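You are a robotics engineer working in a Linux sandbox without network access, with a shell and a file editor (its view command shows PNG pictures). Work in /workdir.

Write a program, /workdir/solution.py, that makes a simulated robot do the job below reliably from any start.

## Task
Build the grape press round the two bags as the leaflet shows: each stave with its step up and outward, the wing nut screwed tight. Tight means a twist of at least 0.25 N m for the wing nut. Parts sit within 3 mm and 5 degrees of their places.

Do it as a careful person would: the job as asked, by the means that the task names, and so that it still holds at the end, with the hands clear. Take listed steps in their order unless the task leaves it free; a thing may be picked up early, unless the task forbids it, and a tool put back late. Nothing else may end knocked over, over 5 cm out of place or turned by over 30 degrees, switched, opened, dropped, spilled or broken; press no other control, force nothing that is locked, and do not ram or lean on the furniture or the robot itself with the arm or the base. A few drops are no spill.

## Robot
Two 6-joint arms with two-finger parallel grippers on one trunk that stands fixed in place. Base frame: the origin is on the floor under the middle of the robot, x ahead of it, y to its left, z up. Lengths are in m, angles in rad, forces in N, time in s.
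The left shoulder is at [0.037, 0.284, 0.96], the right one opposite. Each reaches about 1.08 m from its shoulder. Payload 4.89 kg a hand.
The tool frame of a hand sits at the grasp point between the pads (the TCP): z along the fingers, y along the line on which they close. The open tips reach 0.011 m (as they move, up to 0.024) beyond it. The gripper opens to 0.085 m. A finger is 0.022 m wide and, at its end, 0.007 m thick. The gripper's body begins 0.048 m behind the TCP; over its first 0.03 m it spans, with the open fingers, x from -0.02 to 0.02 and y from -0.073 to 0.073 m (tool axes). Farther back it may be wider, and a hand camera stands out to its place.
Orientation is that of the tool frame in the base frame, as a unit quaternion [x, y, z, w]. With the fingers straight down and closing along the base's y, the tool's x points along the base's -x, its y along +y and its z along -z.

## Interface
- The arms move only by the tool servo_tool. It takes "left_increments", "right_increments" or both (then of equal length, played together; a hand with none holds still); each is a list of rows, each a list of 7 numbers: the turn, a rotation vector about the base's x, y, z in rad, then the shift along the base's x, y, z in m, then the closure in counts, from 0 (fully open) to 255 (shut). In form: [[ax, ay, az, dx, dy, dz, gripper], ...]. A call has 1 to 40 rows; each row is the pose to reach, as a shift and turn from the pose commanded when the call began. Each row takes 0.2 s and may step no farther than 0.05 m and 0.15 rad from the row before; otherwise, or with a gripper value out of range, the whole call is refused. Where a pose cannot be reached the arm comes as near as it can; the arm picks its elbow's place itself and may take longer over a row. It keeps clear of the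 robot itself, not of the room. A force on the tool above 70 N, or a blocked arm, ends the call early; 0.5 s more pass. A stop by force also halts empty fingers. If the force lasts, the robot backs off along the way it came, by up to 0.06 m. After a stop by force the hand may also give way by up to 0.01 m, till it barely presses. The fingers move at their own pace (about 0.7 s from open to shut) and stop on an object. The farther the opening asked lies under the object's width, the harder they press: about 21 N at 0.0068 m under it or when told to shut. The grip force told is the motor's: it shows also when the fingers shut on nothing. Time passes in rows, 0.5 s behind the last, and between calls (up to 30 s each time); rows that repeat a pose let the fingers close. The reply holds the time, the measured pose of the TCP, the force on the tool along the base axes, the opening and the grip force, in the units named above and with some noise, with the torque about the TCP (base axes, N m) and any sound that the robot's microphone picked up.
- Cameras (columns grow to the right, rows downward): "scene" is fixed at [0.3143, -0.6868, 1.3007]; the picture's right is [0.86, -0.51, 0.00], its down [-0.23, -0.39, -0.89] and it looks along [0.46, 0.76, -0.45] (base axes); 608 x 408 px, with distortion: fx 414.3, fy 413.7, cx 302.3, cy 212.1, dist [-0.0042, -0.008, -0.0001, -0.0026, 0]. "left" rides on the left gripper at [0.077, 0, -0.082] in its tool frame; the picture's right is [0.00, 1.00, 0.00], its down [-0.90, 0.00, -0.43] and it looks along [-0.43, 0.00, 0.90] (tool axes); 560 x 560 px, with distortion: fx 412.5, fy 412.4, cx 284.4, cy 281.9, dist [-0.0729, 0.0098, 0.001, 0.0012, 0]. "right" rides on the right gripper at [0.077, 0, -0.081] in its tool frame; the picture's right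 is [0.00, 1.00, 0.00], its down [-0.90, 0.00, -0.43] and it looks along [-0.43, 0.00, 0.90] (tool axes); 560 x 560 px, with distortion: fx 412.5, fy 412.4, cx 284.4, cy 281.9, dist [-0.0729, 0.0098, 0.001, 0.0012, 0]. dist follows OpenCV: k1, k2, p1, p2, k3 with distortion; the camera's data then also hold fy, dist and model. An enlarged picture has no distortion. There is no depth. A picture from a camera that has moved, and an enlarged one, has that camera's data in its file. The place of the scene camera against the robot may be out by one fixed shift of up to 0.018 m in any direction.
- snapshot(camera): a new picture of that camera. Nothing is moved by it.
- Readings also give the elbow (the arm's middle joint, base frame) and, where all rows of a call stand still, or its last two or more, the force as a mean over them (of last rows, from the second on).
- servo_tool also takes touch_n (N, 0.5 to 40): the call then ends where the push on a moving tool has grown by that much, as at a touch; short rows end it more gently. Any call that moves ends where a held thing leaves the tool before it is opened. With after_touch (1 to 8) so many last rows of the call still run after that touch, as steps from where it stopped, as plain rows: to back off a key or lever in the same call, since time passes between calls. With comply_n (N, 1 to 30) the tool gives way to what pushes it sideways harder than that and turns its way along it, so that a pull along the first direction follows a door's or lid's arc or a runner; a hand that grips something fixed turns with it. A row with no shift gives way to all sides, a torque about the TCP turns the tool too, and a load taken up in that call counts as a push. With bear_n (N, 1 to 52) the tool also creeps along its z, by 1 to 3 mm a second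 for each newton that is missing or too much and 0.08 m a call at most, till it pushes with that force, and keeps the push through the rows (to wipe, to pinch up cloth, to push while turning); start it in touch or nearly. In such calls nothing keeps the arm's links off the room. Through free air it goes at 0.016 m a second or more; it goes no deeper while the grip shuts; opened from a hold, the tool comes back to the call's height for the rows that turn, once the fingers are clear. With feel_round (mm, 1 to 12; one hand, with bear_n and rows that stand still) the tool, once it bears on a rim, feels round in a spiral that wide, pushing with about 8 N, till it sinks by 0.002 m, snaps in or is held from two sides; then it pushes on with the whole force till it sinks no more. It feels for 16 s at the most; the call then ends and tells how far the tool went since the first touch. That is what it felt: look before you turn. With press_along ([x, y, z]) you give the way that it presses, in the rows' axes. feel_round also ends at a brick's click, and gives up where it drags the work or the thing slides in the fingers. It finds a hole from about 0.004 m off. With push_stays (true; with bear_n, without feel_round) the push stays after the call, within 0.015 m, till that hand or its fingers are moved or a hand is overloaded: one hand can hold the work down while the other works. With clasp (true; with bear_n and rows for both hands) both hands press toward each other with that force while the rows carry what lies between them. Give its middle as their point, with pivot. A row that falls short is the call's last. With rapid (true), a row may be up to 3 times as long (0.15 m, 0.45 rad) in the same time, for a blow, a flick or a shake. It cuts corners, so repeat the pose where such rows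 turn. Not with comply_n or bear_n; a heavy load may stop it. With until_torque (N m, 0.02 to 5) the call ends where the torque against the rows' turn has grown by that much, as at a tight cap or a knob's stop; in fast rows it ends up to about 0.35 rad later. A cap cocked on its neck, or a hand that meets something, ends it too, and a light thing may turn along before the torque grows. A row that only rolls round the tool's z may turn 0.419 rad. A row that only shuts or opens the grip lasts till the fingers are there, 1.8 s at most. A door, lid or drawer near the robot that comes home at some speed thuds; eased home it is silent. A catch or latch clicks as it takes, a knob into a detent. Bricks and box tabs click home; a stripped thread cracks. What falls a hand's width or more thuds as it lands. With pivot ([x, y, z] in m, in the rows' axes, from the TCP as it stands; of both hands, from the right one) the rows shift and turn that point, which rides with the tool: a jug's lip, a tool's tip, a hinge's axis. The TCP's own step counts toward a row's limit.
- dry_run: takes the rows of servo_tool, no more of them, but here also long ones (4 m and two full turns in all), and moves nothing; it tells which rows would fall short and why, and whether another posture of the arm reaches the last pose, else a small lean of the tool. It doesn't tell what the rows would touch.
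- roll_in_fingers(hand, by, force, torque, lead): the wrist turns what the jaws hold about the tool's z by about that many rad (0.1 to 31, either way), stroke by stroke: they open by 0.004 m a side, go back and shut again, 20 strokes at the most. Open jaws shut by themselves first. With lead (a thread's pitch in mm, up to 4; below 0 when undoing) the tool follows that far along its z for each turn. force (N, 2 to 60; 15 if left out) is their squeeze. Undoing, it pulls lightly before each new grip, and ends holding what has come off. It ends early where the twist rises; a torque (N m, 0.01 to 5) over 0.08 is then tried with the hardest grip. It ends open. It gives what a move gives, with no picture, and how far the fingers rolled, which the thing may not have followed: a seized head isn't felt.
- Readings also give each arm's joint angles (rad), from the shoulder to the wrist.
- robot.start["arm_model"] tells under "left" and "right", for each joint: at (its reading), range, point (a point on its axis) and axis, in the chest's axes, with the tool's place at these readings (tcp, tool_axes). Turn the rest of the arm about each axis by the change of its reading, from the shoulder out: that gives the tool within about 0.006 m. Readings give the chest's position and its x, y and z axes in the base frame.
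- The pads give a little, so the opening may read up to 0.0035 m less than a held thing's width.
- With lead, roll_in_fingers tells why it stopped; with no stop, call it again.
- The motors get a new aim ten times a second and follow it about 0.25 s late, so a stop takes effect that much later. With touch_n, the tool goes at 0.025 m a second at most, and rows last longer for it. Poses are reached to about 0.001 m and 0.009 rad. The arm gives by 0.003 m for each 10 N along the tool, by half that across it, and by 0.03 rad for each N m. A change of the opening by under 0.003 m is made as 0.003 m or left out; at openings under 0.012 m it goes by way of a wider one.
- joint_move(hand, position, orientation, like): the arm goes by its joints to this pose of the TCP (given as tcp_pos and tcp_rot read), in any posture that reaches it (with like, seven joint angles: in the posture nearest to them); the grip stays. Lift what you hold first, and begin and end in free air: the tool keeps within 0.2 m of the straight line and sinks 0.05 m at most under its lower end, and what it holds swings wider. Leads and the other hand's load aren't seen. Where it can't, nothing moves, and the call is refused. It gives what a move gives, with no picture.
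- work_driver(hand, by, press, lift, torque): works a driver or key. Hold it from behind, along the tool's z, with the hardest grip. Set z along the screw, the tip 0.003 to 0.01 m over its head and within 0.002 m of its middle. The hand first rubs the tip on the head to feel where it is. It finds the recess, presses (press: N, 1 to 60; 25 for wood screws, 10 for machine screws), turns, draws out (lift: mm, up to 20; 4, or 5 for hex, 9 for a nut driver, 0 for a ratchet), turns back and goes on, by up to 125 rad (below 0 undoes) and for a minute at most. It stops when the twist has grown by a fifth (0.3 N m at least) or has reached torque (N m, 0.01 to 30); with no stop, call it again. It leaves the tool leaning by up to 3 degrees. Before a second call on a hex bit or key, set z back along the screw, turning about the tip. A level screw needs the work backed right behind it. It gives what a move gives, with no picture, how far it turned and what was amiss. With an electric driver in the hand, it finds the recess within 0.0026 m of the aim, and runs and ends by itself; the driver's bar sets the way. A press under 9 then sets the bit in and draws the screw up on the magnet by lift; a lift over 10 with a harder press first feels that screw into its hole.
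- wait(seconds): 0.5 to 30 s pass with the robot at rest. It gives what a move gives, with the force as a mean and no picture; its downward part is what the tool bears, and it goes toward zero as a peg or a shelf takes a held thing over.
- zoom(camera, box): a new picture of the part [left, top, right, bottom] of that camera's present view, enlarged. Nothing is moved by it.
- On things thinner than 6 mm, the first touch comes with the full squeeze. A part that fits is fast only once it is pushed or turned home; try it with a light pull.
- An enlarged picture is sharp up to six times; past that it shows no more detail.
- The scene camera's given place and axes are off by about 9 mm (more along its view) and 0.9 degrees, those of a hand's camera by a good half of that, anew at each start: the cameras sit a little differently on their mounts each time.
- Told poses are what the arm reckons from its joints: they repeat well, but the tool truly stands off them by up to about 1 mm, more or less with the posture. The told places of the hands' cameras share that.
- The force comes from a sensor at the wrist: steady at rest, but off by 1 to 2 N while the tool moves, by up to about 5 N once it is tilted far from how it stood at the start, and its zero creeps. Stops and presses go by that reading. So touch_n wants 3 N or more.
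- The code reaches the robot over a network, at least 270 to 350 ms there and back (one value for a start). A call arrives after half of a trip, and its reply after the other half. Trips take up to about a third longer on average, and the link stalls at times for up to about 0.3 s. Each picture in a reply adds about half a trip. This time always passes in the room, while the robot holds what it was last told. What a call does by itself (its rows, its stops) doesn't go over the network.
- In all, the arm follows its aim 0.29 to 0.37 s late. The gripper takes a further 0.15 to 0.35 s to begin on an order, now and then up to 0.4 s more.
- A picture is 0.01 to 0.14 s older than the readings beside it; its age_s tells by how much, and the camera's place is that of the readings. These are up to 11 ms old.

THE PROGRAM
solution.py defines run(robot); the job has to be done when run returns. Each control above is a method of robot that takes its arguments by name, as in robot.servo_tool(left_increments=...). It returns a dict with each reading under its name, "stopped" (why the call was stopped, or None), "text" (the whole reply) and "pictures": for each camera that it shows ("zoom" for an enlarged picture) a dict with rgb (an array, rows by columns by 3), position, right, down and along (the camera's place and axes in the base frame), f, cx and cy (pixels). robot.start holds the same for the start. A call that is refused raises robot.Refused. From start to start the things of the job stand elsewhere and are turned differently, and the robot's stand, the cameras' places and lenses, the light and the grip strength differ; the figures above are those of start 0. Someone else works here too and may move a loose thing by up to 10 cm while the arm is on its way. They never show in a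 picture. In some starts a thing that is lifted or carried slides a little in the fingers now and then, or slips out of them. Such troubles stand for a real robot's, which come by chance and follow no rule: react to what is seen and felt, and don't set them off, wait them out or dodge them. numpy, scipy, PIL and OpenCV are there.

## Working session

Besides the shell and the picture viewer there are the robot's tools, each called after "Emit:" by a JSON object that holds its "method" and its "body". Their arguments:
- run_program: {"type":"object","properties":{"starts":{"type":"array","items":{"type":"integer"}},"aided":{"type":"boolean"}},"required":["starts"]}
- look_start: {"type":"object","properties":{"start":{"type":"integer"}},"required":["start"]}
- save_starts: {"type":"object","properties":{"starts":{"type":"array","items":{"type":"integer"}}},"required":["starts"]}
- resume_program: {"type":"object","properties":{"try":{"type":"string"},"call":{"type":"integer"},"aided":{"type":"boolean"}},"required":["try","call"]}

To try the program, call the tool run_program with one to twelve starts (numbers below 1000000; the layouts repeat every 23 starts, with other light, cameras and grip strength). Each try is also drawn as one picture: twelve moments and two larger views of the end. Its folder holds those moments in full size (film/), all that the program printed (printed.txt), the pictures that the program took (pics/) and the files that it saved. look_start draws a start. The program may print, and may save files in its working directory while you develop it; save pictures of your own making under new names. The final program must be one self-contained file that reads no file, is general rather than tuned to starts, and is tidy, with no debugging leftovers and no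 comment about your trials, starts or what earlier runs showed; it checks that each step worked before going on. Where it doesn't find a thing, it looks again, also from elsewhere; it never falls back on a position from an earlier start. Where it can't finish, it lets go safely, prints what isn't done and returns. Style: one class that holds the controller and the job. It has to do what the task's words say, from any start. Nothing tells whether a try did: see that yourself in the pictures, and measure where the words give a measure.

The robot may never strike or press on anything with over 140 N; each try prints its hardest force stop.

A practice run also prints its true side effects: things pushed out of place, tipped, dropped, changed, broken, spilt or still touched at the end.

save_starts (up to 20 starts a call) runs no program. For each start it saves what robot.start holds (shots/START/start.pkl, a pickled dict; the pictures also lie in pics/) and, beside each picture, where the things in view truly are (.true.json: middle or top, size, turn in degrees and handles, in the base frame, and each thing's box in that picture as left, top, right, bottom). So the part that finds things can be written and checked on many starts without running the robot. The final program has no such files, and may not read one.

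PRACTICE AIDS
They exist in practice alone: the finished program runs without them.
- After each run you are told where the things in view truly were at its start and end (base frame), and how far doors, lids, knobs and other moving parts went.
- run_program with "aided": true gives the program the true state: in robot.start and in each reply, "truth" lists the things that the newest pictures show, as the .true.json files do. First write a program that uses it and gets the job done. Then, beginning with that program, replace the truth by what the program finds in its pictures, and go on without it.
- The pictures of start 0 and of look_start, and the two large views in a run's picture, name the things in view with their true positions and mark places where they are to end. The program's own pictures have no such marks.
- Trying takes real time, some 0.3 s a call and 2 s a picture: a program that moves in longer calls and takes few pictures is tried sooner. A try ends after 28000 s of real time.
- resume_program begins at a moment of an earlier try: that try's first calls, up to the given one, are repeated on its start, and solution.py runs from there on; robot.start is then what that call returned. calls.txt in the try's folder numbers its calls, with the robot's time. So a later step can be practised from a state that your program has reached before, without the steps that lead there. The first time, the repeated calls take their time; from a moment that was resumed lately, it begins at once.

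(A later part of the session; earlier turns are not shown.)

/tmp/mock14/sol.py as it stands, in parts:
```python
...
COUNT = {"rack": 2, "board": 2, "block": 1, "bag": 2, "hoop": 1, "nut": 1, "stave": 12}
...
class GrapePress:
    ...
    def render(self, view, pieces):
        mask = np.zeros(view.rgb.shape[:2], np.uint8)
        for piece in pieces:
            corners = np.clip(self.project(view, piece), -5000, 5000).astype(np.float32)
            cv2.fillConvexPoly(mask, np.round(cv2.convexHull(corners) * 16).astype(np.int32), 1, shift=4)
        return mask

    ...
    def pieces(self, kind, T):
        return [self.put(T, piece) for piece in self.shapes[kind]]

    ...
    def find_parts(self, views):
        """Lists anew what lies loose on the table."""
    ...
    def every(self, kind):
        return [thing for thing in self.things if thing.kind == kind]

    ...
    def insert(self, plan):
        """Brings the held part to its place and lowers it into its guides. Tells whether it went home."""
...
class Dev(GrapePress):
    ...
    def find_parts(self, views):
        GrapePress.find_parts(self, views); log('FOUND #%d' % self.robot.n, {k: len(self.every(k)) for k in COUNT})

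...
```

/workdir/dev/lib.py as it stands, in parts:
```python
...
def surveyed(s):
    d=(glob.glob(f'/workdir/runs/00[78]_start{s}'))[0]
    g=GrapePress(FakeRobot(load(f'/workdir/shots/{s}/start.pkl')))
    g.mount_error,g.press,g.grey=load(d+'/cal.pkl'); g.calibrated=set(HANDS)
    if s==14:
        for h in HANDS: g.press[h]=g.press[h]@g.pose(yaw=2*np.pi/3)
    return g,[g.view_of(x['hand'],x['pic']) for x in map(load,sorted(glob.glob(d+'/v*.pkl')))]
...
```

View /workdir/dev/v.png

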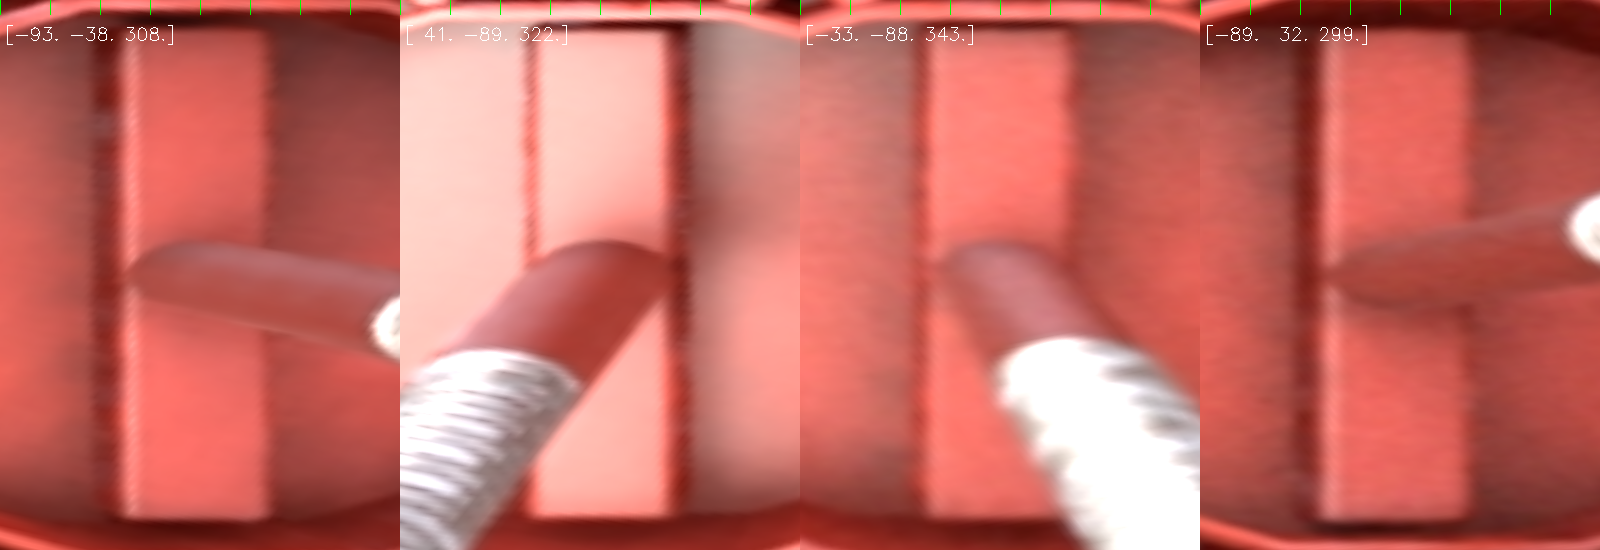

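```bash
cd /workdir/dev; export OMP_NUM_THREADS=1; cat > /tmp/k.py <<'EOF'
import sys; sys.path.insert(0,'/workdir/dev')
from lib import *
for s in [0,1,3,5,8,10,13,14,19]:
    g,vs=surveyed(s); g.find_parts(vs[2:]); out={}
    for v in vs[2:6]:
        M={k:g.render(v,[p for t in g.every(k) for p in g.pieces(k,t.pose)]) for k in COUNT}
        hsv=cv2.cvtColor(np.maximum(cv2.GaussianBlur(v.rgb,(0,0),0.7)/g.grey[v.hand],1e-3),cv2.COLOR_RGB2HSV)
        for k in ('stave','rack','board','block'):
            m=cv2.erode(M[k],np.ones((5,5)))>0
            for o in M:
                if o!=k and (k!='stave' or o!='rack'): m&=cv2.dilate(M[o],np.ones((7,7)))==0
            out.setdefault(k,[]).append(hsv[m&~v.hidden])
    print(s,' | '.join('%s h%.0f-%.0f s%.2f-%.2f v%.2f-%.2f'%(k[:2],*np.percentile(np.vstack(x),[5,95],axis=0).T.ravel()) for k,x in out.items()))
EOF
python3 /tmp/k.py
```

```text
0 st h28-37 s0.32-0.49 v0.54-1.40 | ra h20-27 s0.24-0.39 v0.37-0.77 | bo h26-31 s0.43-0.58 v0.64-1.32 | bl h22-28 s0.19-0.37 v0.25-0.94
1 st h28-35 s0.32-0.52 v0.52-1.40 | ra h19-24 s0.23-0.36 v0.36-0.79 | bo h25-30 s0.41-0.57 v0.62-1.32 | bl h18-24 s0.20-0.36 v0.27-0.96
3 st h28-36 s0.32-0.49 v0.51-1.36 | ra h19-26 s0.21-0.36 v0.37-0.82 | bo h25-32 s0.41-0.56 v0.60-1.46 | bl h21-27 s0.18-0.36 v0.32-0.91
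5 st h28-35 s0.33-0.52 v0.52-1.41 | ra h19-25 s0.22-0.39 v0.35-0.86 | bo h24-30 s0.40-0.54 v0.71-1.31 | bl h21-25 s0.28-0.45 v0.30-0.74
8 st h25-36 s0.33-0.53 v0.48-1.43 | ra h19-24 s0.30-0.45 v0.28-0.69 | bo h26-30 s0.46-0.58 v0.67-1.33 | bl h19-23 s0.21-0.38 v0.24-0.92
10 st h27-37 s0.32-0.50 v0.45-1.24 | ra h21-27 s0.26-0.40 v0.27-0.69 | bo h26-30 s0.43-0.52 v0.70-1.24 | bl h21-28 s0.16-0.40 v0.29-0.89
13 st h25-36 s0.33-0.53 v0.47-1.40 | ra h19-24 s0.27-0.40 v0.37-0.84 | bo h26-31 s0.44-0.56 v0.77-1.26 | bl h20-25 s0.22-0.42 v0.32-1.03
14 st h27-37 s0.32-0.48 v0.55-1.39 | ra h21-26 s0.25-0.39 v0.35-0.78 | bo h26-32 s0.40-0.55 v0.60-1.51 | bl h21-32 s0.14-0.31 v0.41-0.99
19 st h29-37 s0.32-0.51 v0.52-1.41 | ra h21-25 s0.28-0.42 v0.30-0.71 | bo h26-31 s0.42-0.60 v0.47-1.20 | bl h20-26 s0.22-0.42 v0.32-0.84
```

```bash
cd /workdir; wc -l src/*.py dev/*.py; cat src/00_head.py src/05_init.py src/10_geometry.py
```

```text
    54 src/00_head.py
    17 src/05_init.py
   120 src/10_geometry.py
   128 src/20_arm.py
   193 src/30_pictures.py
   206 src/40_finding.py
   153 src/50_planning.py
   182 src/60_handling.py
    72 src/70_job.py
    33 dev/ba.py
    40 dev/bagba.py
    44 dev/base.py
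    23 dev/col.py
    15 dev/col2.py
    17 dev/det.py
    14 dev/det2.py
    42 dev/dims.py
    49 dev/dims2.py
     8 dev/embed.py
    28 dev/fitpress.py
    32 dev/fp2.py
    27 dev/geo.py
    60 dev/hooks.py
    16 dev/inhand.py
    46 dev/lib.py
    21 dev/m2.py
    18 dev/meas.py
   126 dev/mock.py
    13 dev/mont.py
     9 dev/off1.py
    20 dev/pl.py
     7 dev/rect.py
    22 dev/sheet.py
    11 dev/show.py
    30 dev/sm.py
     3 dev/state.py
    21 dev/t_exp.py
    12 dev/t_job.py
     7 dev/t_survey.py
    25 dev/tieba.py
    22 dev/tight.py
    14 dev/top.py
     9 dev/tp.py
  2009 total
"""Builds the grape press: bags, staves, hoop, boards, block and wing nut, in the leaflet's order.

Every part is known as a set of convex pieces. These serve to find it in the hand cameras'
pictures (colour first, then its outline), to plan grips that are in reach and clear of the rest,
and to see how it sits in the fingers and in the press. Poses are 4 x 4 matrices in the base frame.
"""
from itertools import takewhile
from types import SimpleNamespace as Record

import cv2
import numpy as np
from numpy.linalg import inv, norm
from scipy.optimize import least_squares, linear_sum_assignment
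from scipy.spatial import ConvexHull
from scipy.spatial.transform import Rotation

HANDS = ("left", "right")
TABLE = 0.74                          # height of the table top
AREA = (0.58, 1.16, -0.66, 0.78)      # where parts may lie: x from, x to, y from, y to

# The press, from the table up; its x axis points away from the spout.
FLOOR = 0.034
RING_TOP = 0.0535
SPINDLE_TOP = 0.181
THREAD_TOP = 0.170                    # where the nut comes to rest before it is turned
SOCKET_RADIUS = 0.061
BAG_TOP = FLOOR + 0.068
STEP_TOP = FLOOR + 0.084
STAVE_TOP = FLOOR + 0.108
BATTEN_TOP = BAG_TOP + 0.028
BLOCK_TOP = BATTEN_TOP + 0.030
STAVE_PITCH = 0.036                   # between the slots of a rack
RACK_FLOOR = 0.006
RACK_TOP = 0.0255
THREAD_PITCH = 0.002
TWIST = 0.25                          # that the nut needs, in N m

TRAVEL = TABLE + SPINDLE_TOP + 0.014  # nothing that travels hangs lower than this
FULL_REACH = 0.808                    # from shoulder to wrist, with the elbow still a little bent
FULL_ROLL = 2.95                      # of the last joint, either way
OPEN = 0.085
RELEASE = 0.005                       # how much wider than a part the fingers open to let it go
SHIFTS = (0, 0.04, -0.04)             # of the viewpoints, from one look at the table to the next
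SEARCH = np.array([(0, 0), (0, 0), (1, 0), (-1, 0), (0, 1), (0, -1), (2, 0), (-2, 0)])   # tries at a hole
LEANS = np.radians([0] + [side * lean for lean in (4, 7, 10, 14, 18, 23, 28, 34, 40, 46) for side in (1, -1)])

COUNT = {"rack": 2, "board": 2, "block": 1, "bag": 2, "hoop": 1, "nut": 1, "stave": 12}
ENTRY = {"bag": RING_TOP, "stave": RING_TOP, "hoop": STAVE_TOP, "board": STAVE_TOP,
         "block": SPINDLE_TOP, "nut": SPINDLE_TOP}      # where a part's foot meets its guides
COLOUR = {"press": "red", "nut": "red", "bag": "purple", "hoop": "black",
          "stave": "wood", "board": "wood", "block": "wood", "rack": "wood"}


class GrapePress:
    def __init__(self, robot):
        self.robot = robot
        self.shapes = self.part_shapes()
        self.tool, self.width, self.reading = {}, {}, None
        self.note(robot.start)
        self.opening = dict.fromkeys(HANDS, OPEN)           # as ordered
        self.held = dict.fromkeys(HANDS)                    # the part in a hand, and its pose in the tool frame
        self.shoulder = {hand: np.add(robot.start["chest position"], robot.start["arm_model"][hand]["point"][0])
                         for hand in HANDS}
        self.mount = {hand: inv(self.tool[hand]) @ self.told_camera(robot.start["pictures"][hand]) for hand in HANDS}
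        self.mount_error = {hand: np.eye(4) for hand in HANDS}
        self.calibrated = set()
        self.grey = {}
        self.clouds = {}
        self.press = {}                                     # its pose as each arm reckons it
        self.things = []                                    # all else on the table

    # ------------------------------------------------------------------ geometry

    @staticmethod
    def pose(at=(0, 0, 0), yaw=0.0, turn=None):
        """A pose from a position and a yaw, or a rotation vector."""
        T = np.eye(4)
        T[:3, :3] = cv2.Rodrigues(np.array((0, 0, yaw) if turn is None else turn, float))[0]
        T[:3, 3] = at
        return T

    @staticmethod
    def put(T, points):
        return np.asarray(points, float) @ T[:3, :3].T + T[:3, 3]

    @staticmethod
    def turn_of(T):
        return Rotation.from_matrix(T[:3, :3]).as_rotvec()

    @staticmethod
    def yaw_of(T):
        return np.arctan2(T[1, 0], T[0, 0])

    @staticmethod
    def wrap(angle):
        return (angle + np.pi) % (2 * np.pi) - np.pi

    @staticmethod
    def prism(outline, low, high):
        """Corners of an upright prism, from measures in mm."""
        return np.array([(x, y, z) for z in (low, high) for x, y in outline]) / 1000

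    @classmethod
    def box(cls, xs, ys, zs):
        return cls.prism([(x, y) for x in xs for y in ys], *zs)

    @staticmethod
    def arc(radius, corners, half=np.pi):
        angles = np.linspace(-half, half, corners + 1)
        return np.c_[radius * np.cos(angles), radius * np.sin(angles)]

    @classmethod
    def part_shapes(cls):
        """Convex pieces of each kind of thing. Bags and boards have their origin on the press's axis."""
        prism, box, arc = cls.prism, cls.box, cls.arc

        def segment(radius, flat):
            return arc(radius, 16, np.arccos(flat / radius))

        inner, outer = arc(64.2, 36), arc(66.7, 36)
        spout = prism(arc(6, 12), -117, -90)[:, [2, 0, 1]] + (0, 0, 0.035)
        wing = np.r_[box((-4, 4), (15, 26.5), (12, 30.5)), box((-2, 2), (13, 29), (12, 30.5)),
                     box((-2, 2), (15, 26.5), (9.5, 33))]
        sack = arc(1, 20, np.pi / 2)
        feet = [cls.put(cls.pose(yaw=k * 2 * np.pi / 3), box((70, 122), (-11, 11), (0, 4))) for k in range(3)]
        return {
            "press": [np.r_[prism(arc(96, 48), 32, 47.4), prism(arc(90, 48), 27, 32)],
                      cls.put(cls.pose(yaw=np.pi / 12), prism(arc(72, 12), 30, RING_TOP * 1000)),
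                      prism(arc(7, 12), 30, SPINDLE_TOP * 1000), spout] + feet,
            "bag": [np.r_[prism(sack * (38.3, 46.6) + (10.4, 0), 3.5, 62), prism(sack * (36, 45) + (11, 0), 1, 64.6),
                          prism(sack * (20, 25) + (13, 0), 0, 66.6)]],
            "tie": [prism(arc(4.7, 16) + (24, 0), 64.7, 68.2),
                    prism(np.r_[arc(0.75, 6) + (24.3, -6.3), arc(0.75, 6) + (28.3, -21.3)], 66.4, 67.2)],
            "stave": [box((-5, 5), (-12.5, 12.5), (0, 84)),
                      np.r_[box((-5, 1), (-12.5, 12.5), (84, 103)), box((-5, -2), (-12.5, 12.5), (103, 108))]],
            "rack": [box((-21, 21), (-104.7, 104.7), (0, 25.5))],
            "hoop": [prism(np.r_[inner[k:k + 2], outer[k:k + 2]], 0, 15.5) for k in range(36)]
                    + [box((-5.8, 5.8), (side * 66, side * 89.6), (0.5, 15)) for side in (-1, 1)],
            "board": [prism(segment(53.4, 8.8), 0, 11.6), box((18, 30), (-30, 30), (11.6, 27.4))],
            "block": [prism(arc(29, 32), 0, 30)],
            "nut": [prism(arc(20, 24), 0, 4.7), prism(arc(14, 24), 4.7, 26)] + [wing, wing * (1, -1, 1)],
        }

    @staticmethod
    def tip(width):
        """How far the finger tips reach beyond the tool's centre point at this opening."""
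        return np.sqrt(0.0575 ** 2 - (width / 2 - 0.0055) ** 2) - 0.033

    @classmethod
    def hand_shape(cls, width):
        """Convex pieces of the hand at this opening, in the tool frame; the two pads come first."""
        box, y, z = cls.box, width * 500, cls.tip(width) * 1000
        elbow_y, elbow_z = np.interp(y, (0, 20, 42.5), (56, 62, 63)), np.interp(y, (0, 20, 42.5), (-63, -74, -87))
        knuckle = box((-14.5, 14.5), (y + 1, y + 14), (z - 50, z - 38))
        joint = box((-14.5, 14.5), (y + 19, y + 31), (z - 57, z - 45))
        finger = [box((-11, 11), (y, y + 7.5), (z - 38, z)),
                  box((-7.5, 7.5), (y + 7, y + 13), (z - 38, z - 6)), np.r_[knuckle, joint],
                  np.r_[knuckle, box((-19.5, 19.5), (7, 20), (-84, -62))],
                  np.r_[joint, box((-14, 14), (elbow_y - 24, elbow_y + 7), (elbow_z - 7, elbow_z + 6))]]
        return [piece * (1, side, 1) for piece in finger for side in (1, -1)] + [
            np.r_[box((-18, 18), (-23, 23), (-60, -48)), box((-21, 21), (-44, 44), (-105, -76))],
            cls.prism(cls.arc(41, 12), -200, -92), cls.prism(cls.arc(62, 12), -300, -185),
            box((-57, -28), (-18, 18), (-130, -88)), box((35, 102), (-16, 16), (-130, -84))]

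    @staticmethod
    def surface(piece, step):
        """Points spread over the faces of a convex piece, its corners among them."""
        points = [piece]
        for a, b, c in piece[ConvexHull(piece).simplices]:
            count = int(max(norm(b - a), norm(c - a), norm(c - b)) / step) + 1
            u, v = np.mgrid[:count + 1, :count + 1]
            points.append(a + (np.outer(u[u + v <= count], b - a) + np.outer(v[u + v <= count], c - a)) / count)
        points = np.vstack(points)
        return np.vstack([piece, points[np.unique(np.round(points / step), axis=0, return_index=True)[1]]])

    @staticmethod
    def walls(pieces):
        """Pieces as they hinder a hand that comes from above: the lines round each one's plan, and its top."""
        return [(ConvexHull(piece[:, :2]).equations, piece[:, 2].max()) for piece in pieces]

    @staticmethod
    def room(points, walls):
        """The least level distance from the points to what stands higher than they are; below zero if they meet."""
        points = points[np.argsort(points[:, 2])]
        room = 0.05
        for lines, top in walls:
            lower = points[:np.searchsorted(points[:, 2], top + 0.0004), :2]
            if len(lower):
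                room = min(room, (lines[:, :2] @ lower.T + lines[:, 2:]).max(axis=0).min())
        return room
```

```bash
cd /workdir; cat src/20_arm.py src/30_pictures.py
```

```text
    # ------------------------------------------------------------------ the arms

    def note(self, reading):
        self.reading = reading
        for hand in HANDS:
            turn = Rotation.from_quat(reading[hand + "_tcp_rot"]).as_rotvec()
            self.tool[hand] = self.pose(reading[hand + "_tcp_pos"], turn=turn)
            self.width[hand] = max(reading[hand + "_width"], 0.0)
        return reading

    @classmethod
    def tool_pose(cls, at, yaw=0.0, lean=(0, 0)):
        """Fingers down and the camera on the robot's side, turned by yaw, then leant by a level rotation vector."""
        return cls.pose(at, turn=(*lean, 0)) @ cls.pose(yaw=yaw) @ np.diag([-1.0, 1, -1, 1])

    def posture(self, hand, T):
        """The distance from shoulder to wrist and the last joint's roll that a tool pose takes, and the arm's heading."""
        axis = T[..., :3, 2]
        wrist = T[..., :3, 3] - 0.242 * axis - self.shoulder[hand]
        aside = np.arcsin(0.134 / np.maximum(norm(wrist[..., :2], axis=-1), 0.2))
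        heading = np.arctan2(wrist[..., 1], wrist[..., 0]) + (aside if hand == "left" else -aside)
        ahead = np.stack([np.cos(heading), np.sin(heading), 0 * heading], axis=-1)
        link = np.cross(axis, np.cross((0, 0, 1), ahead))
        link /= norm(link, axis=-1, keepdims=True)
        wrist = wrist - 0.1 * link
        roll = np.arctan2(-(link * T[..., :3, 1]).sum(-1), -(link * T[..., :3, 0]).sum(-1))
        return np.hypot((wrist * ahead).sum(-1), wrist[..., 2]), roll, heading

    def reaches(self, hand, T, spare=0.0):
        stretch, roll, _ = self.posture(hand, T)
        return (stretch < FULL_REACH - spare) & (abs(roll) < FULL_ROLL)

    def lowest(self, hand):
        """Points in the tool frame that may hang lowest: the pads, the camera and what is held."""
        pieces = self.hand_shape(self.width[hand])
        points = pieces[:4] + pieces[-2:]
        if self.held[hand]:
            points.append(self.put(self.held[hand].seat, np.vstack(self.shapes[self.held[hand].part.kind])))
        return np.vstack(points)

    def within_reach(self, hand, T, points):
        """The pose, leant away from the shoulder about its lowest point as far as the arm's length asks."""
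        leant = T
        for angle in np.arange(0.01, 0.8, 0.01):
            stretch, _, heading = self.posture(hand, leant)
            if stretch <= FULL_REACH:
                break
            hanging = self.put(T, points)
            foot = hanging[hanging[:, 2] < hanging[:, 2].min() + 0.004].mean(axis=0)
            leant = self.pose(foot, turn=angle * np.array([np.sin(heading), -np.cos(heading), 0])) @ self.pose(-foot) @ T
            leant[2, 3] += max(0, hanging[:, 2].min() - self.put(leant, points)[:, 2].min() - 0.002)
        return leant

    def raised(self, hand, T, level=TRAVEL):
        """The pose moved up, where need be, till nothing on the hand hangs below that level."""
        return self.above(T, max(0, level - self.put(T, self.lowest(hand))[:, 2].min()))

    def way(self, hand, goals, step, turn=0.1, start=None):
        """Poses from the present one through the goals, the wrist rolling within its range."""
        def numbers(T):
            swing = np.cross((0, 0, -1), T[:3, 2])
            lean = swing * np.arccos(np.clip(-T[2, 2], -1, 1)) / max(norm(swing), 1e-9)
            yaw = self.yaw_of(self.pose(turn=-lean) @ T @ np.diag([-1.0, 1, -1, 1]))
            _, roll, heading = self.posture(hand, T)
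            return np.r_[T[:3, 3], heading + roll + self.wrap(yaw - heading - roll), lean[:2]]

        poses, points, here = [], self.lowest(hand), numbers(self.tool[hand] if start is None else start)
        for goal in goals:
            there = numbers(goal)
            count = int(max(norm((there - here)[:3]) / step, norm((there - here)[3:]) / turn)) + 1
            for v in np.linspace(here, there, count + 1)[1:]:
                poses.append(self.within_reach(hand, self.tool_pose(v[:3], v[3], v[4:]), points))
            here = there
        return poses

    def play(self, ways, **options):
        """Runs the hands through their poses, together; a number among them sets a new opening."""
        longest = (0.14, 0.42) if options.get("rapid") else (0.048, 0.145)
        ways = {hand: list(way) for hand, way in ways.items()}
        while any(ways.values()):
            rows = {}
            for hand, way in ways.items():
                start, last, rows[hand] = self.tool[hand], np.zeros(6), []
                while way and len(rows[hand]) < 36:
                    goal = way.pop(0)
                    if np.isscalar(goal):
                        self.opening[hand], row = goal, last
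                    else:
                        turn = self.turn_of(goal @ inv(start))
                        other = turn * (1 - 2 * np.pi / max(norm(turn), 1e-9))
                        row = np.r_[min(turn, other, key=lambda t: norm(t - last[:3])), goal[:3, 3] - start[:3, 3]]
                    count = int(max(norm((row - last)[3:]) / longest[0], norm((row - last)[:3]) / longest[1])) + 1
                    rows[hand] += [[*map(float, r), self.closure(hand)] for r in np.linspace(last, row, count + 1)[1:]]
                    last = row
                    if norm(last[:3]) > 3.6:
                        break
            length = max(map(len, rows.values()))
            increments = {hand + "_increments": r + r[-1:] * (length - len(r)) for hand, r in rows.items() if r}
            if self.note(self.robot.servo_tool(**increments, **options))["stopped"]:
                break
        return self.reading["stopped"]

    def closure(self, hand):
        return int(round(255 * (1 - np.clip(self.opening[hand], 0, OPEN) / OPEN)))

    def travel(self, goals):
        """Brings hands to these poses by a way that clears the things on the table."""
        ways = {hand: [] for hand in goals}
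        for hand, goal in goals.items():
            corners = [self.tool[hand], self.raised(hand, self.tool[hand]), self.raised(hand, goal), goal]
            for start, end in zip(corners, corners[1:]):
                if not np.allclose(start, end, atol=1e-3):
                    leg = self.way(hand, [end], 0.055, 0.3, start)
                    ways[hand] += leg + leg[-1:]
        return self.play(ways, rapid=True)

    def parked(self, hand):
        return self.tool_pose((0.52, 0.40 if hand == "left" else -0.40, 1.10))

    def go(self, hand, goal):
        """Brings one hand to a pose while the other gets out of its way."""
        other = HANDS[hand == "left"]
        away = norm(self.tool[other][:3, 3] - self.parked(other)[:3, 3]) < 0.02
        return self.travel({hand: goal} if away else {hand: goal, other: self.parked(other)})

    def above(self, T, height):
        return self.pose((0, 0, height)) @ T

    # ------------------------------------------------------------------ pictures

    def look(self, hand):
        view = self.view_of(hand, self.robot.snapshot(camera=hand)["pictures"][hand])
        self.tool[hand] = view.tool
        return view

    def view_of(self, hand, picture):
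        """A picture without its distortion, with the camera's told pose and the hand's outline in it."""
        focus = np.array([picture["f"], picture.get("fy", picture["f"])])
        middle = np.array([picture["cx"], picture["cy"]])
        K = np.array([[focus[0], 0, middle[0]], [0, focus[1], middle[1]], [0, 0, 1]])
        size = picture["rgb"].shape[1::-1]
        maps = cv2.initUndistortRectifyMap(K, np.array(picture.get("dist", [0] * 5), float), None, K, size, cv2.CV_32FC1)
        rgb = cv2.remap(picture["rgb"].astype(np.float32), *maps, cv2.INTER_CUBIC, borderMode=cv2.BORDER_REPLICATE)
        told = self.told_camera(picture)
        view = Record(hand=hand, rgb=cv2.GaussianBlur(rgb, (0, 0), 0.6), focus=focus, middle=middle, told=told,
                      tool=told @ inv(self.mount[hand]), colours=None)
        fingers = [self.put(view.tool, piece) for piece in self.hand_shape(self.width[hand])[:8]]
        rim = 5 if hand in self.calibrated else 45
        view.hidden = cv2.dilate(self.render(view, fingers), np.ones((rim, rim), np.uint8)) > 0
        return view

    @staticmethod
    def told_camera(picture):
        T = np.eye(4)
        axes = np.array([picture["right"], picture["down"], picture["along"]]).T
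        T[:3, :3], T[:3, 3] = Rotation.from_matrix(axes).as_matrix(), picture["position"]
        return T

    def camera(self, view):
        return view.told @ self.mount_error[view.hand]

    def project(self, view, points):
        camera = self.camera(view)
        local = (np.asarray(points) - camera[:3, 3]) @ camera[:3, :3]
        return local[..., :2] / np.maximum(local[..., 2:], 0.01) * view.focus + view.middle

    def render(self, view, pieces):
        mask = np.zeros(view.rgb.shape[:2], np.uint8)
        for piece in pieces:
            corners = np.clip(self.project(view, piece), -5000, 5000).astype(np.float32)
            cv2.fillConvexPoly(mask, np.round(cv2.convexHull(corners) * 16).astype(np.int32), 1, shift=4)
        return mask

    @staticmethod
    def sample(image, pixels, outside=0):
        """The image's values at an array of pixel positions."""
        if not pixels.size:
            return np.zeros(pixels.shape[:-1] + image.shape[2:])
        at = pixels.astype(np.float32).reshape(len(pixels), -1, 2)
        values = cv2.remap(image, at, None, cv2.INTER_LINEAR, borderMode=cv2.BORDER_CONSTANT, borderValue=outside)
        return values.reshape(pixels.shape[:-1] + image.shape[2:])

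    def in_sight(self, view, pixels):
        return self.sample(view.hidden.astype(np.float32), pixels, outside=1) < 0.01

    def table_grid(self, area, step, height):
        x, y = np.meshgrid(np.arange(area[0], area[1], step), np.arange(area[2], area[3], step), indexing="ij")
        return np.dstack([x, y, np.full_like(x, TABLE + height)])

    def balance(self, views):
        """Takes the table's colour in these views of one camera as that camera's grey."""
        grid = self.table_grid((0.66, 1.0, -0.5, 0.6), 0.01, 0).reshape(-1, 3)
        pixels = [self.project(view, grid) for view in views]
        colours = np.vstack([self.sample(v.rgb, p[self.in_sight(v, p)]) for v, p in zip(views, pixels)])
        self.grey[views[0].hand] = np.median(colours, axis=0).astype(np.float32)

    def colours(self, view):
        """How much each pixel looks like each material, from 0 to 1."""
        if view.colours is None:
            balanced = cv2.GaussianBlur(view.rgb, (0, 0), 0.7) / self.grey[view.hand]
            hue, saturation, value = cv2.split(cv2.cvtColor(np.maximum(balanced, 1e-3), cv2.COLOR_RGB2HSV))
            hue = np.where(hue > 180, hue - 360, hue)

            def rise(x, low, high):
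                return np.clip((x - low) / (high - low), 0, 1)

            strong = rise(saturation * value, 0.025, 0.05)
            view.colours = {
                "red": strong * rise(hue, -16, -8) * rise(hue, 15, 10) * rise(saturation, 0.2, 0.42),
                "purple": strong * rise(hue, -85, -70) * rise(hue, -10, -18) * rise(saturation, 0.07, 0.16),
                "black": rise(value, 0.68, 0.48) * rise(saturation * value, 0.11, 0.06),
                "wood": strong * rise(hue, 9, 15) * rise(hue, 58, 48) * rise(saturation, 0.1, 0.21)}
        return view.colours

    # ------------------------------------------------------------------ fitting shapes to pictures

    def uncovered(self, view, points, others):
        """Which points the camera sees past these convex pieces, each given by the planes of its faces."""
        eye, clear = self.camera(view)[:3, 3], np.ones(len(points), bool)
        for planes in others:
            slope = (points - eye) @ planes[:, :3].T
            crossing = (0.0008 - planes[:, 3] - planes[:, :3] @ eye) / np.where(slope == 0, 1e-12, slope)
            clear &= np.where(slope < 0, crossing, 0).max(axis=1) >= np.where(slope < 0, 1, crossing).min(axis=1).clip(max=0.995)
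        return clear

    def outline(self, view, pieces, T, others=()):
        """Points on a shape's outline in this view (in its own frame), and the outward normals there."""
        points, normals = [], []
        for piece in pieces:
            pixels = self.project(view, self.put(T, piece))
            a = cv2.convexHull(pixels.astype(np.float32), returnPoints=False)[:, 0]
            b = np.roll(a, -1)
            along = pixels[b] - pixels[a]
            length = norm(along, axis=1)
            ends = np.cumsum(length)
            marks = np.linspace(0, ends[-1], int(np.clip(ends[-1] / 3, 4, 400)), endpoint=False) + 0.5
            edge = np.minimum(np.searchsorted(ends, marks), len(a) - 1)
            left = ((ends[edge] - marks) / np.maximum(length[edge], 1e-6))[:, None]
            points.append(piece[a[edge]] * left + piece[b[edge]] * (1 - left))
            normals.append(along[edge][:, ::-1] * (1, -1) / np.maximum(length[edge], 1e-6)[:, None])
        points, normals = np.vstack(points), np.vstack(normals)
        pixels = self.project(view, self.put(T, points))
        body = self.render(view, [self.put(T, piece) for piece in pieces]).astype(np.float32)
        keep = (self.sample(body, pixels + 2.5 * normals) < 0.3) & self.in_sight(view, pixels)
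        keep[keep] = self.uncovered(view, self.put(T, points[keep]), others)
        return points[keep], normals[keep]

    def edges(self, view, pixels, normals, span, colour=None):
        """The likeliest edge along each normal: where it lies and how far it can be trusted, from 0 to 1."""
        steps = np.arange(-span - 2.5, span + 2.6, 0.5)
        line = pixels[:, None] + normals[:, None] * steps[:, None]
        profile = self.sample(view.rgb, line) / self.grey[view.hand]
        strength = norm(profile[:, 4:] - profile[:, :-4], axis=2)[:, 2:-2]
        score = np.sqrt(strength[:, 1:-1]) * np.exp(-0.5 * (steps[5:-5] / span) ** 2)
        score *= (strength[:, 1:-1] >= strength[:, 2:]) & (strength[:, 1:-1] > strength[:, :-2])
        score *= self.in_sight(view, line[:, 10:]) & self.in_sight(view, line[:, :-10])
        fits = np.ones_like(score)
        if colour:
            likeness = self.sample(self.colours(view)[colour], line)
            fits = likeness[:, 1:-9] * (1 - 0.7 * likeness[:, 10:])
        rows, best = np.arange(len(pixels)), np.argmax(score * fits, axis=1)
        before, peak, after = (strength[rows, best + k] for k in range(3))
        offset = steps[5 + best] + 0.25 * np.clip((after - before) / (2 * peak - before - after + 1e-6), -1, 1)
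        trust = np.clip(peak / 0.1 - 0.3, 0, 1) * np.sqrt(fits[rows, best]) * (score[rows, best] > 0)
        return pixels + normals * offset[:, None], trust

    def observe(self, view, kind, pieces, T, span, others=()):
        """Points on a shape's edges and their normals in the view; where the picture has them, how surely,
        and by how many pixels the real thing may depart from the shape."""
        def found(points, normals, colour, lumps=0.0):
            placed = self.put(T, points)
            slack = lumps * view.focus[0] / norm(placed - view.told[:3, 3], axis=1)
            reach = max(span, 2 * np.median(slack)) if len(slack) else span
            return points, normals, *self.edges(view, self.project(view, placed), normals, reach, colour), slack

        seen = [found(*self.outline(view, pieces, T, others), COLOUR[kind], 0.001 * (kind == "bag"))]
        if kind == "bag" and T[2, 2] > 0.5:
            seen.append(found(*self.outline(view, self.shapes["tie"], T, others), "wood"))
        if kind == "press" and span < 3:
            rims, tangents = self.socket_rims()
            clear = self.uncovered(view, self.put(T, rims), others)
            pixels = self.project(view, self.put(T, rims[clear]))
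            along = self.project(view, self.put(T, (rims + 1e-3 * tangents)[clear])) - pixels
            seen.append(found(rims[clear], along[:, ::-1] * (1, -1) / norm(along, axis=1, keepdims=True), None))
        return (view, *map(np.concatenate, zip(*seen)))

    def fit(self, views, kind, T, spread, spans=(12, 6, 3, 2), others=(), pieces=None, frame=None):
        """Moves a shape until its outline lies on the pictures' edges.

        spread tells how far it may be off: shifts along the frame's axes, then turns about them (by default,
        the base's axes at its middle). Returns the pose and its support: the share of the outline that lies on
        an edge, with more weight on the stretches that tell where the shape is.
        """
        pieces = self.shapes[kind] if pieces is None else pieces
        frame = self.pose(self.put(T, np.vstack(pieces).mean(axis=0))) if frame is None else frame
        others = [ConvexHull(piece).equations for piece in others]
        local, change, prior = inv(frame) @ T, np.zeros(6), np.diag(1 / np.square(spread))

        def moved(c):
            return frame @ self.pose(c[:3], turn=c[3:]) @ local

        def misses(c):
            return np.concatenate([((self.project(v, self.put(moved(c), p)) - q) * n).sum(axis=1)
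                                   for v, p, n, q, *_ in seen])

        for span in spans:
            seen = [self.observe(view, kind, pieces, T, span, others) for view in views]
            trust, slack = (np.concatenate([item[k] for item in seen]) for k in (4, 5))
            if len(trust) < 15:
                return T, 0.0
            miss, step = misses(change), np.zeros(6)
            slopes = np.array([(misses(change + 1e-5 * axis) - miss) / 1e-5 for axis in np.eye(6)]).T
            for scale in (span, span / 2, span / 4, span / 4):
                weights = trust / (1 + ((miss + slopes @ step) / np.maximum(scale, slack)) ** 2)
                weighted = slopes.T * weights / np.maximum(max(1.5, span / 2), 3 * slack) ** 2
                step = -np.linalg.solve(weighted @ slopes + prior, weighted @ miss + prior @ change)
            change += step
            T = moved(change)
        on_edge = (trust > 0.25) & (abs(misses(change)) < 1.5 + slack)
        telling = norm(slopes * spread, axis=1) / (1.5 + slack)
        return T, on_edge @ telling / telling.sum()
```

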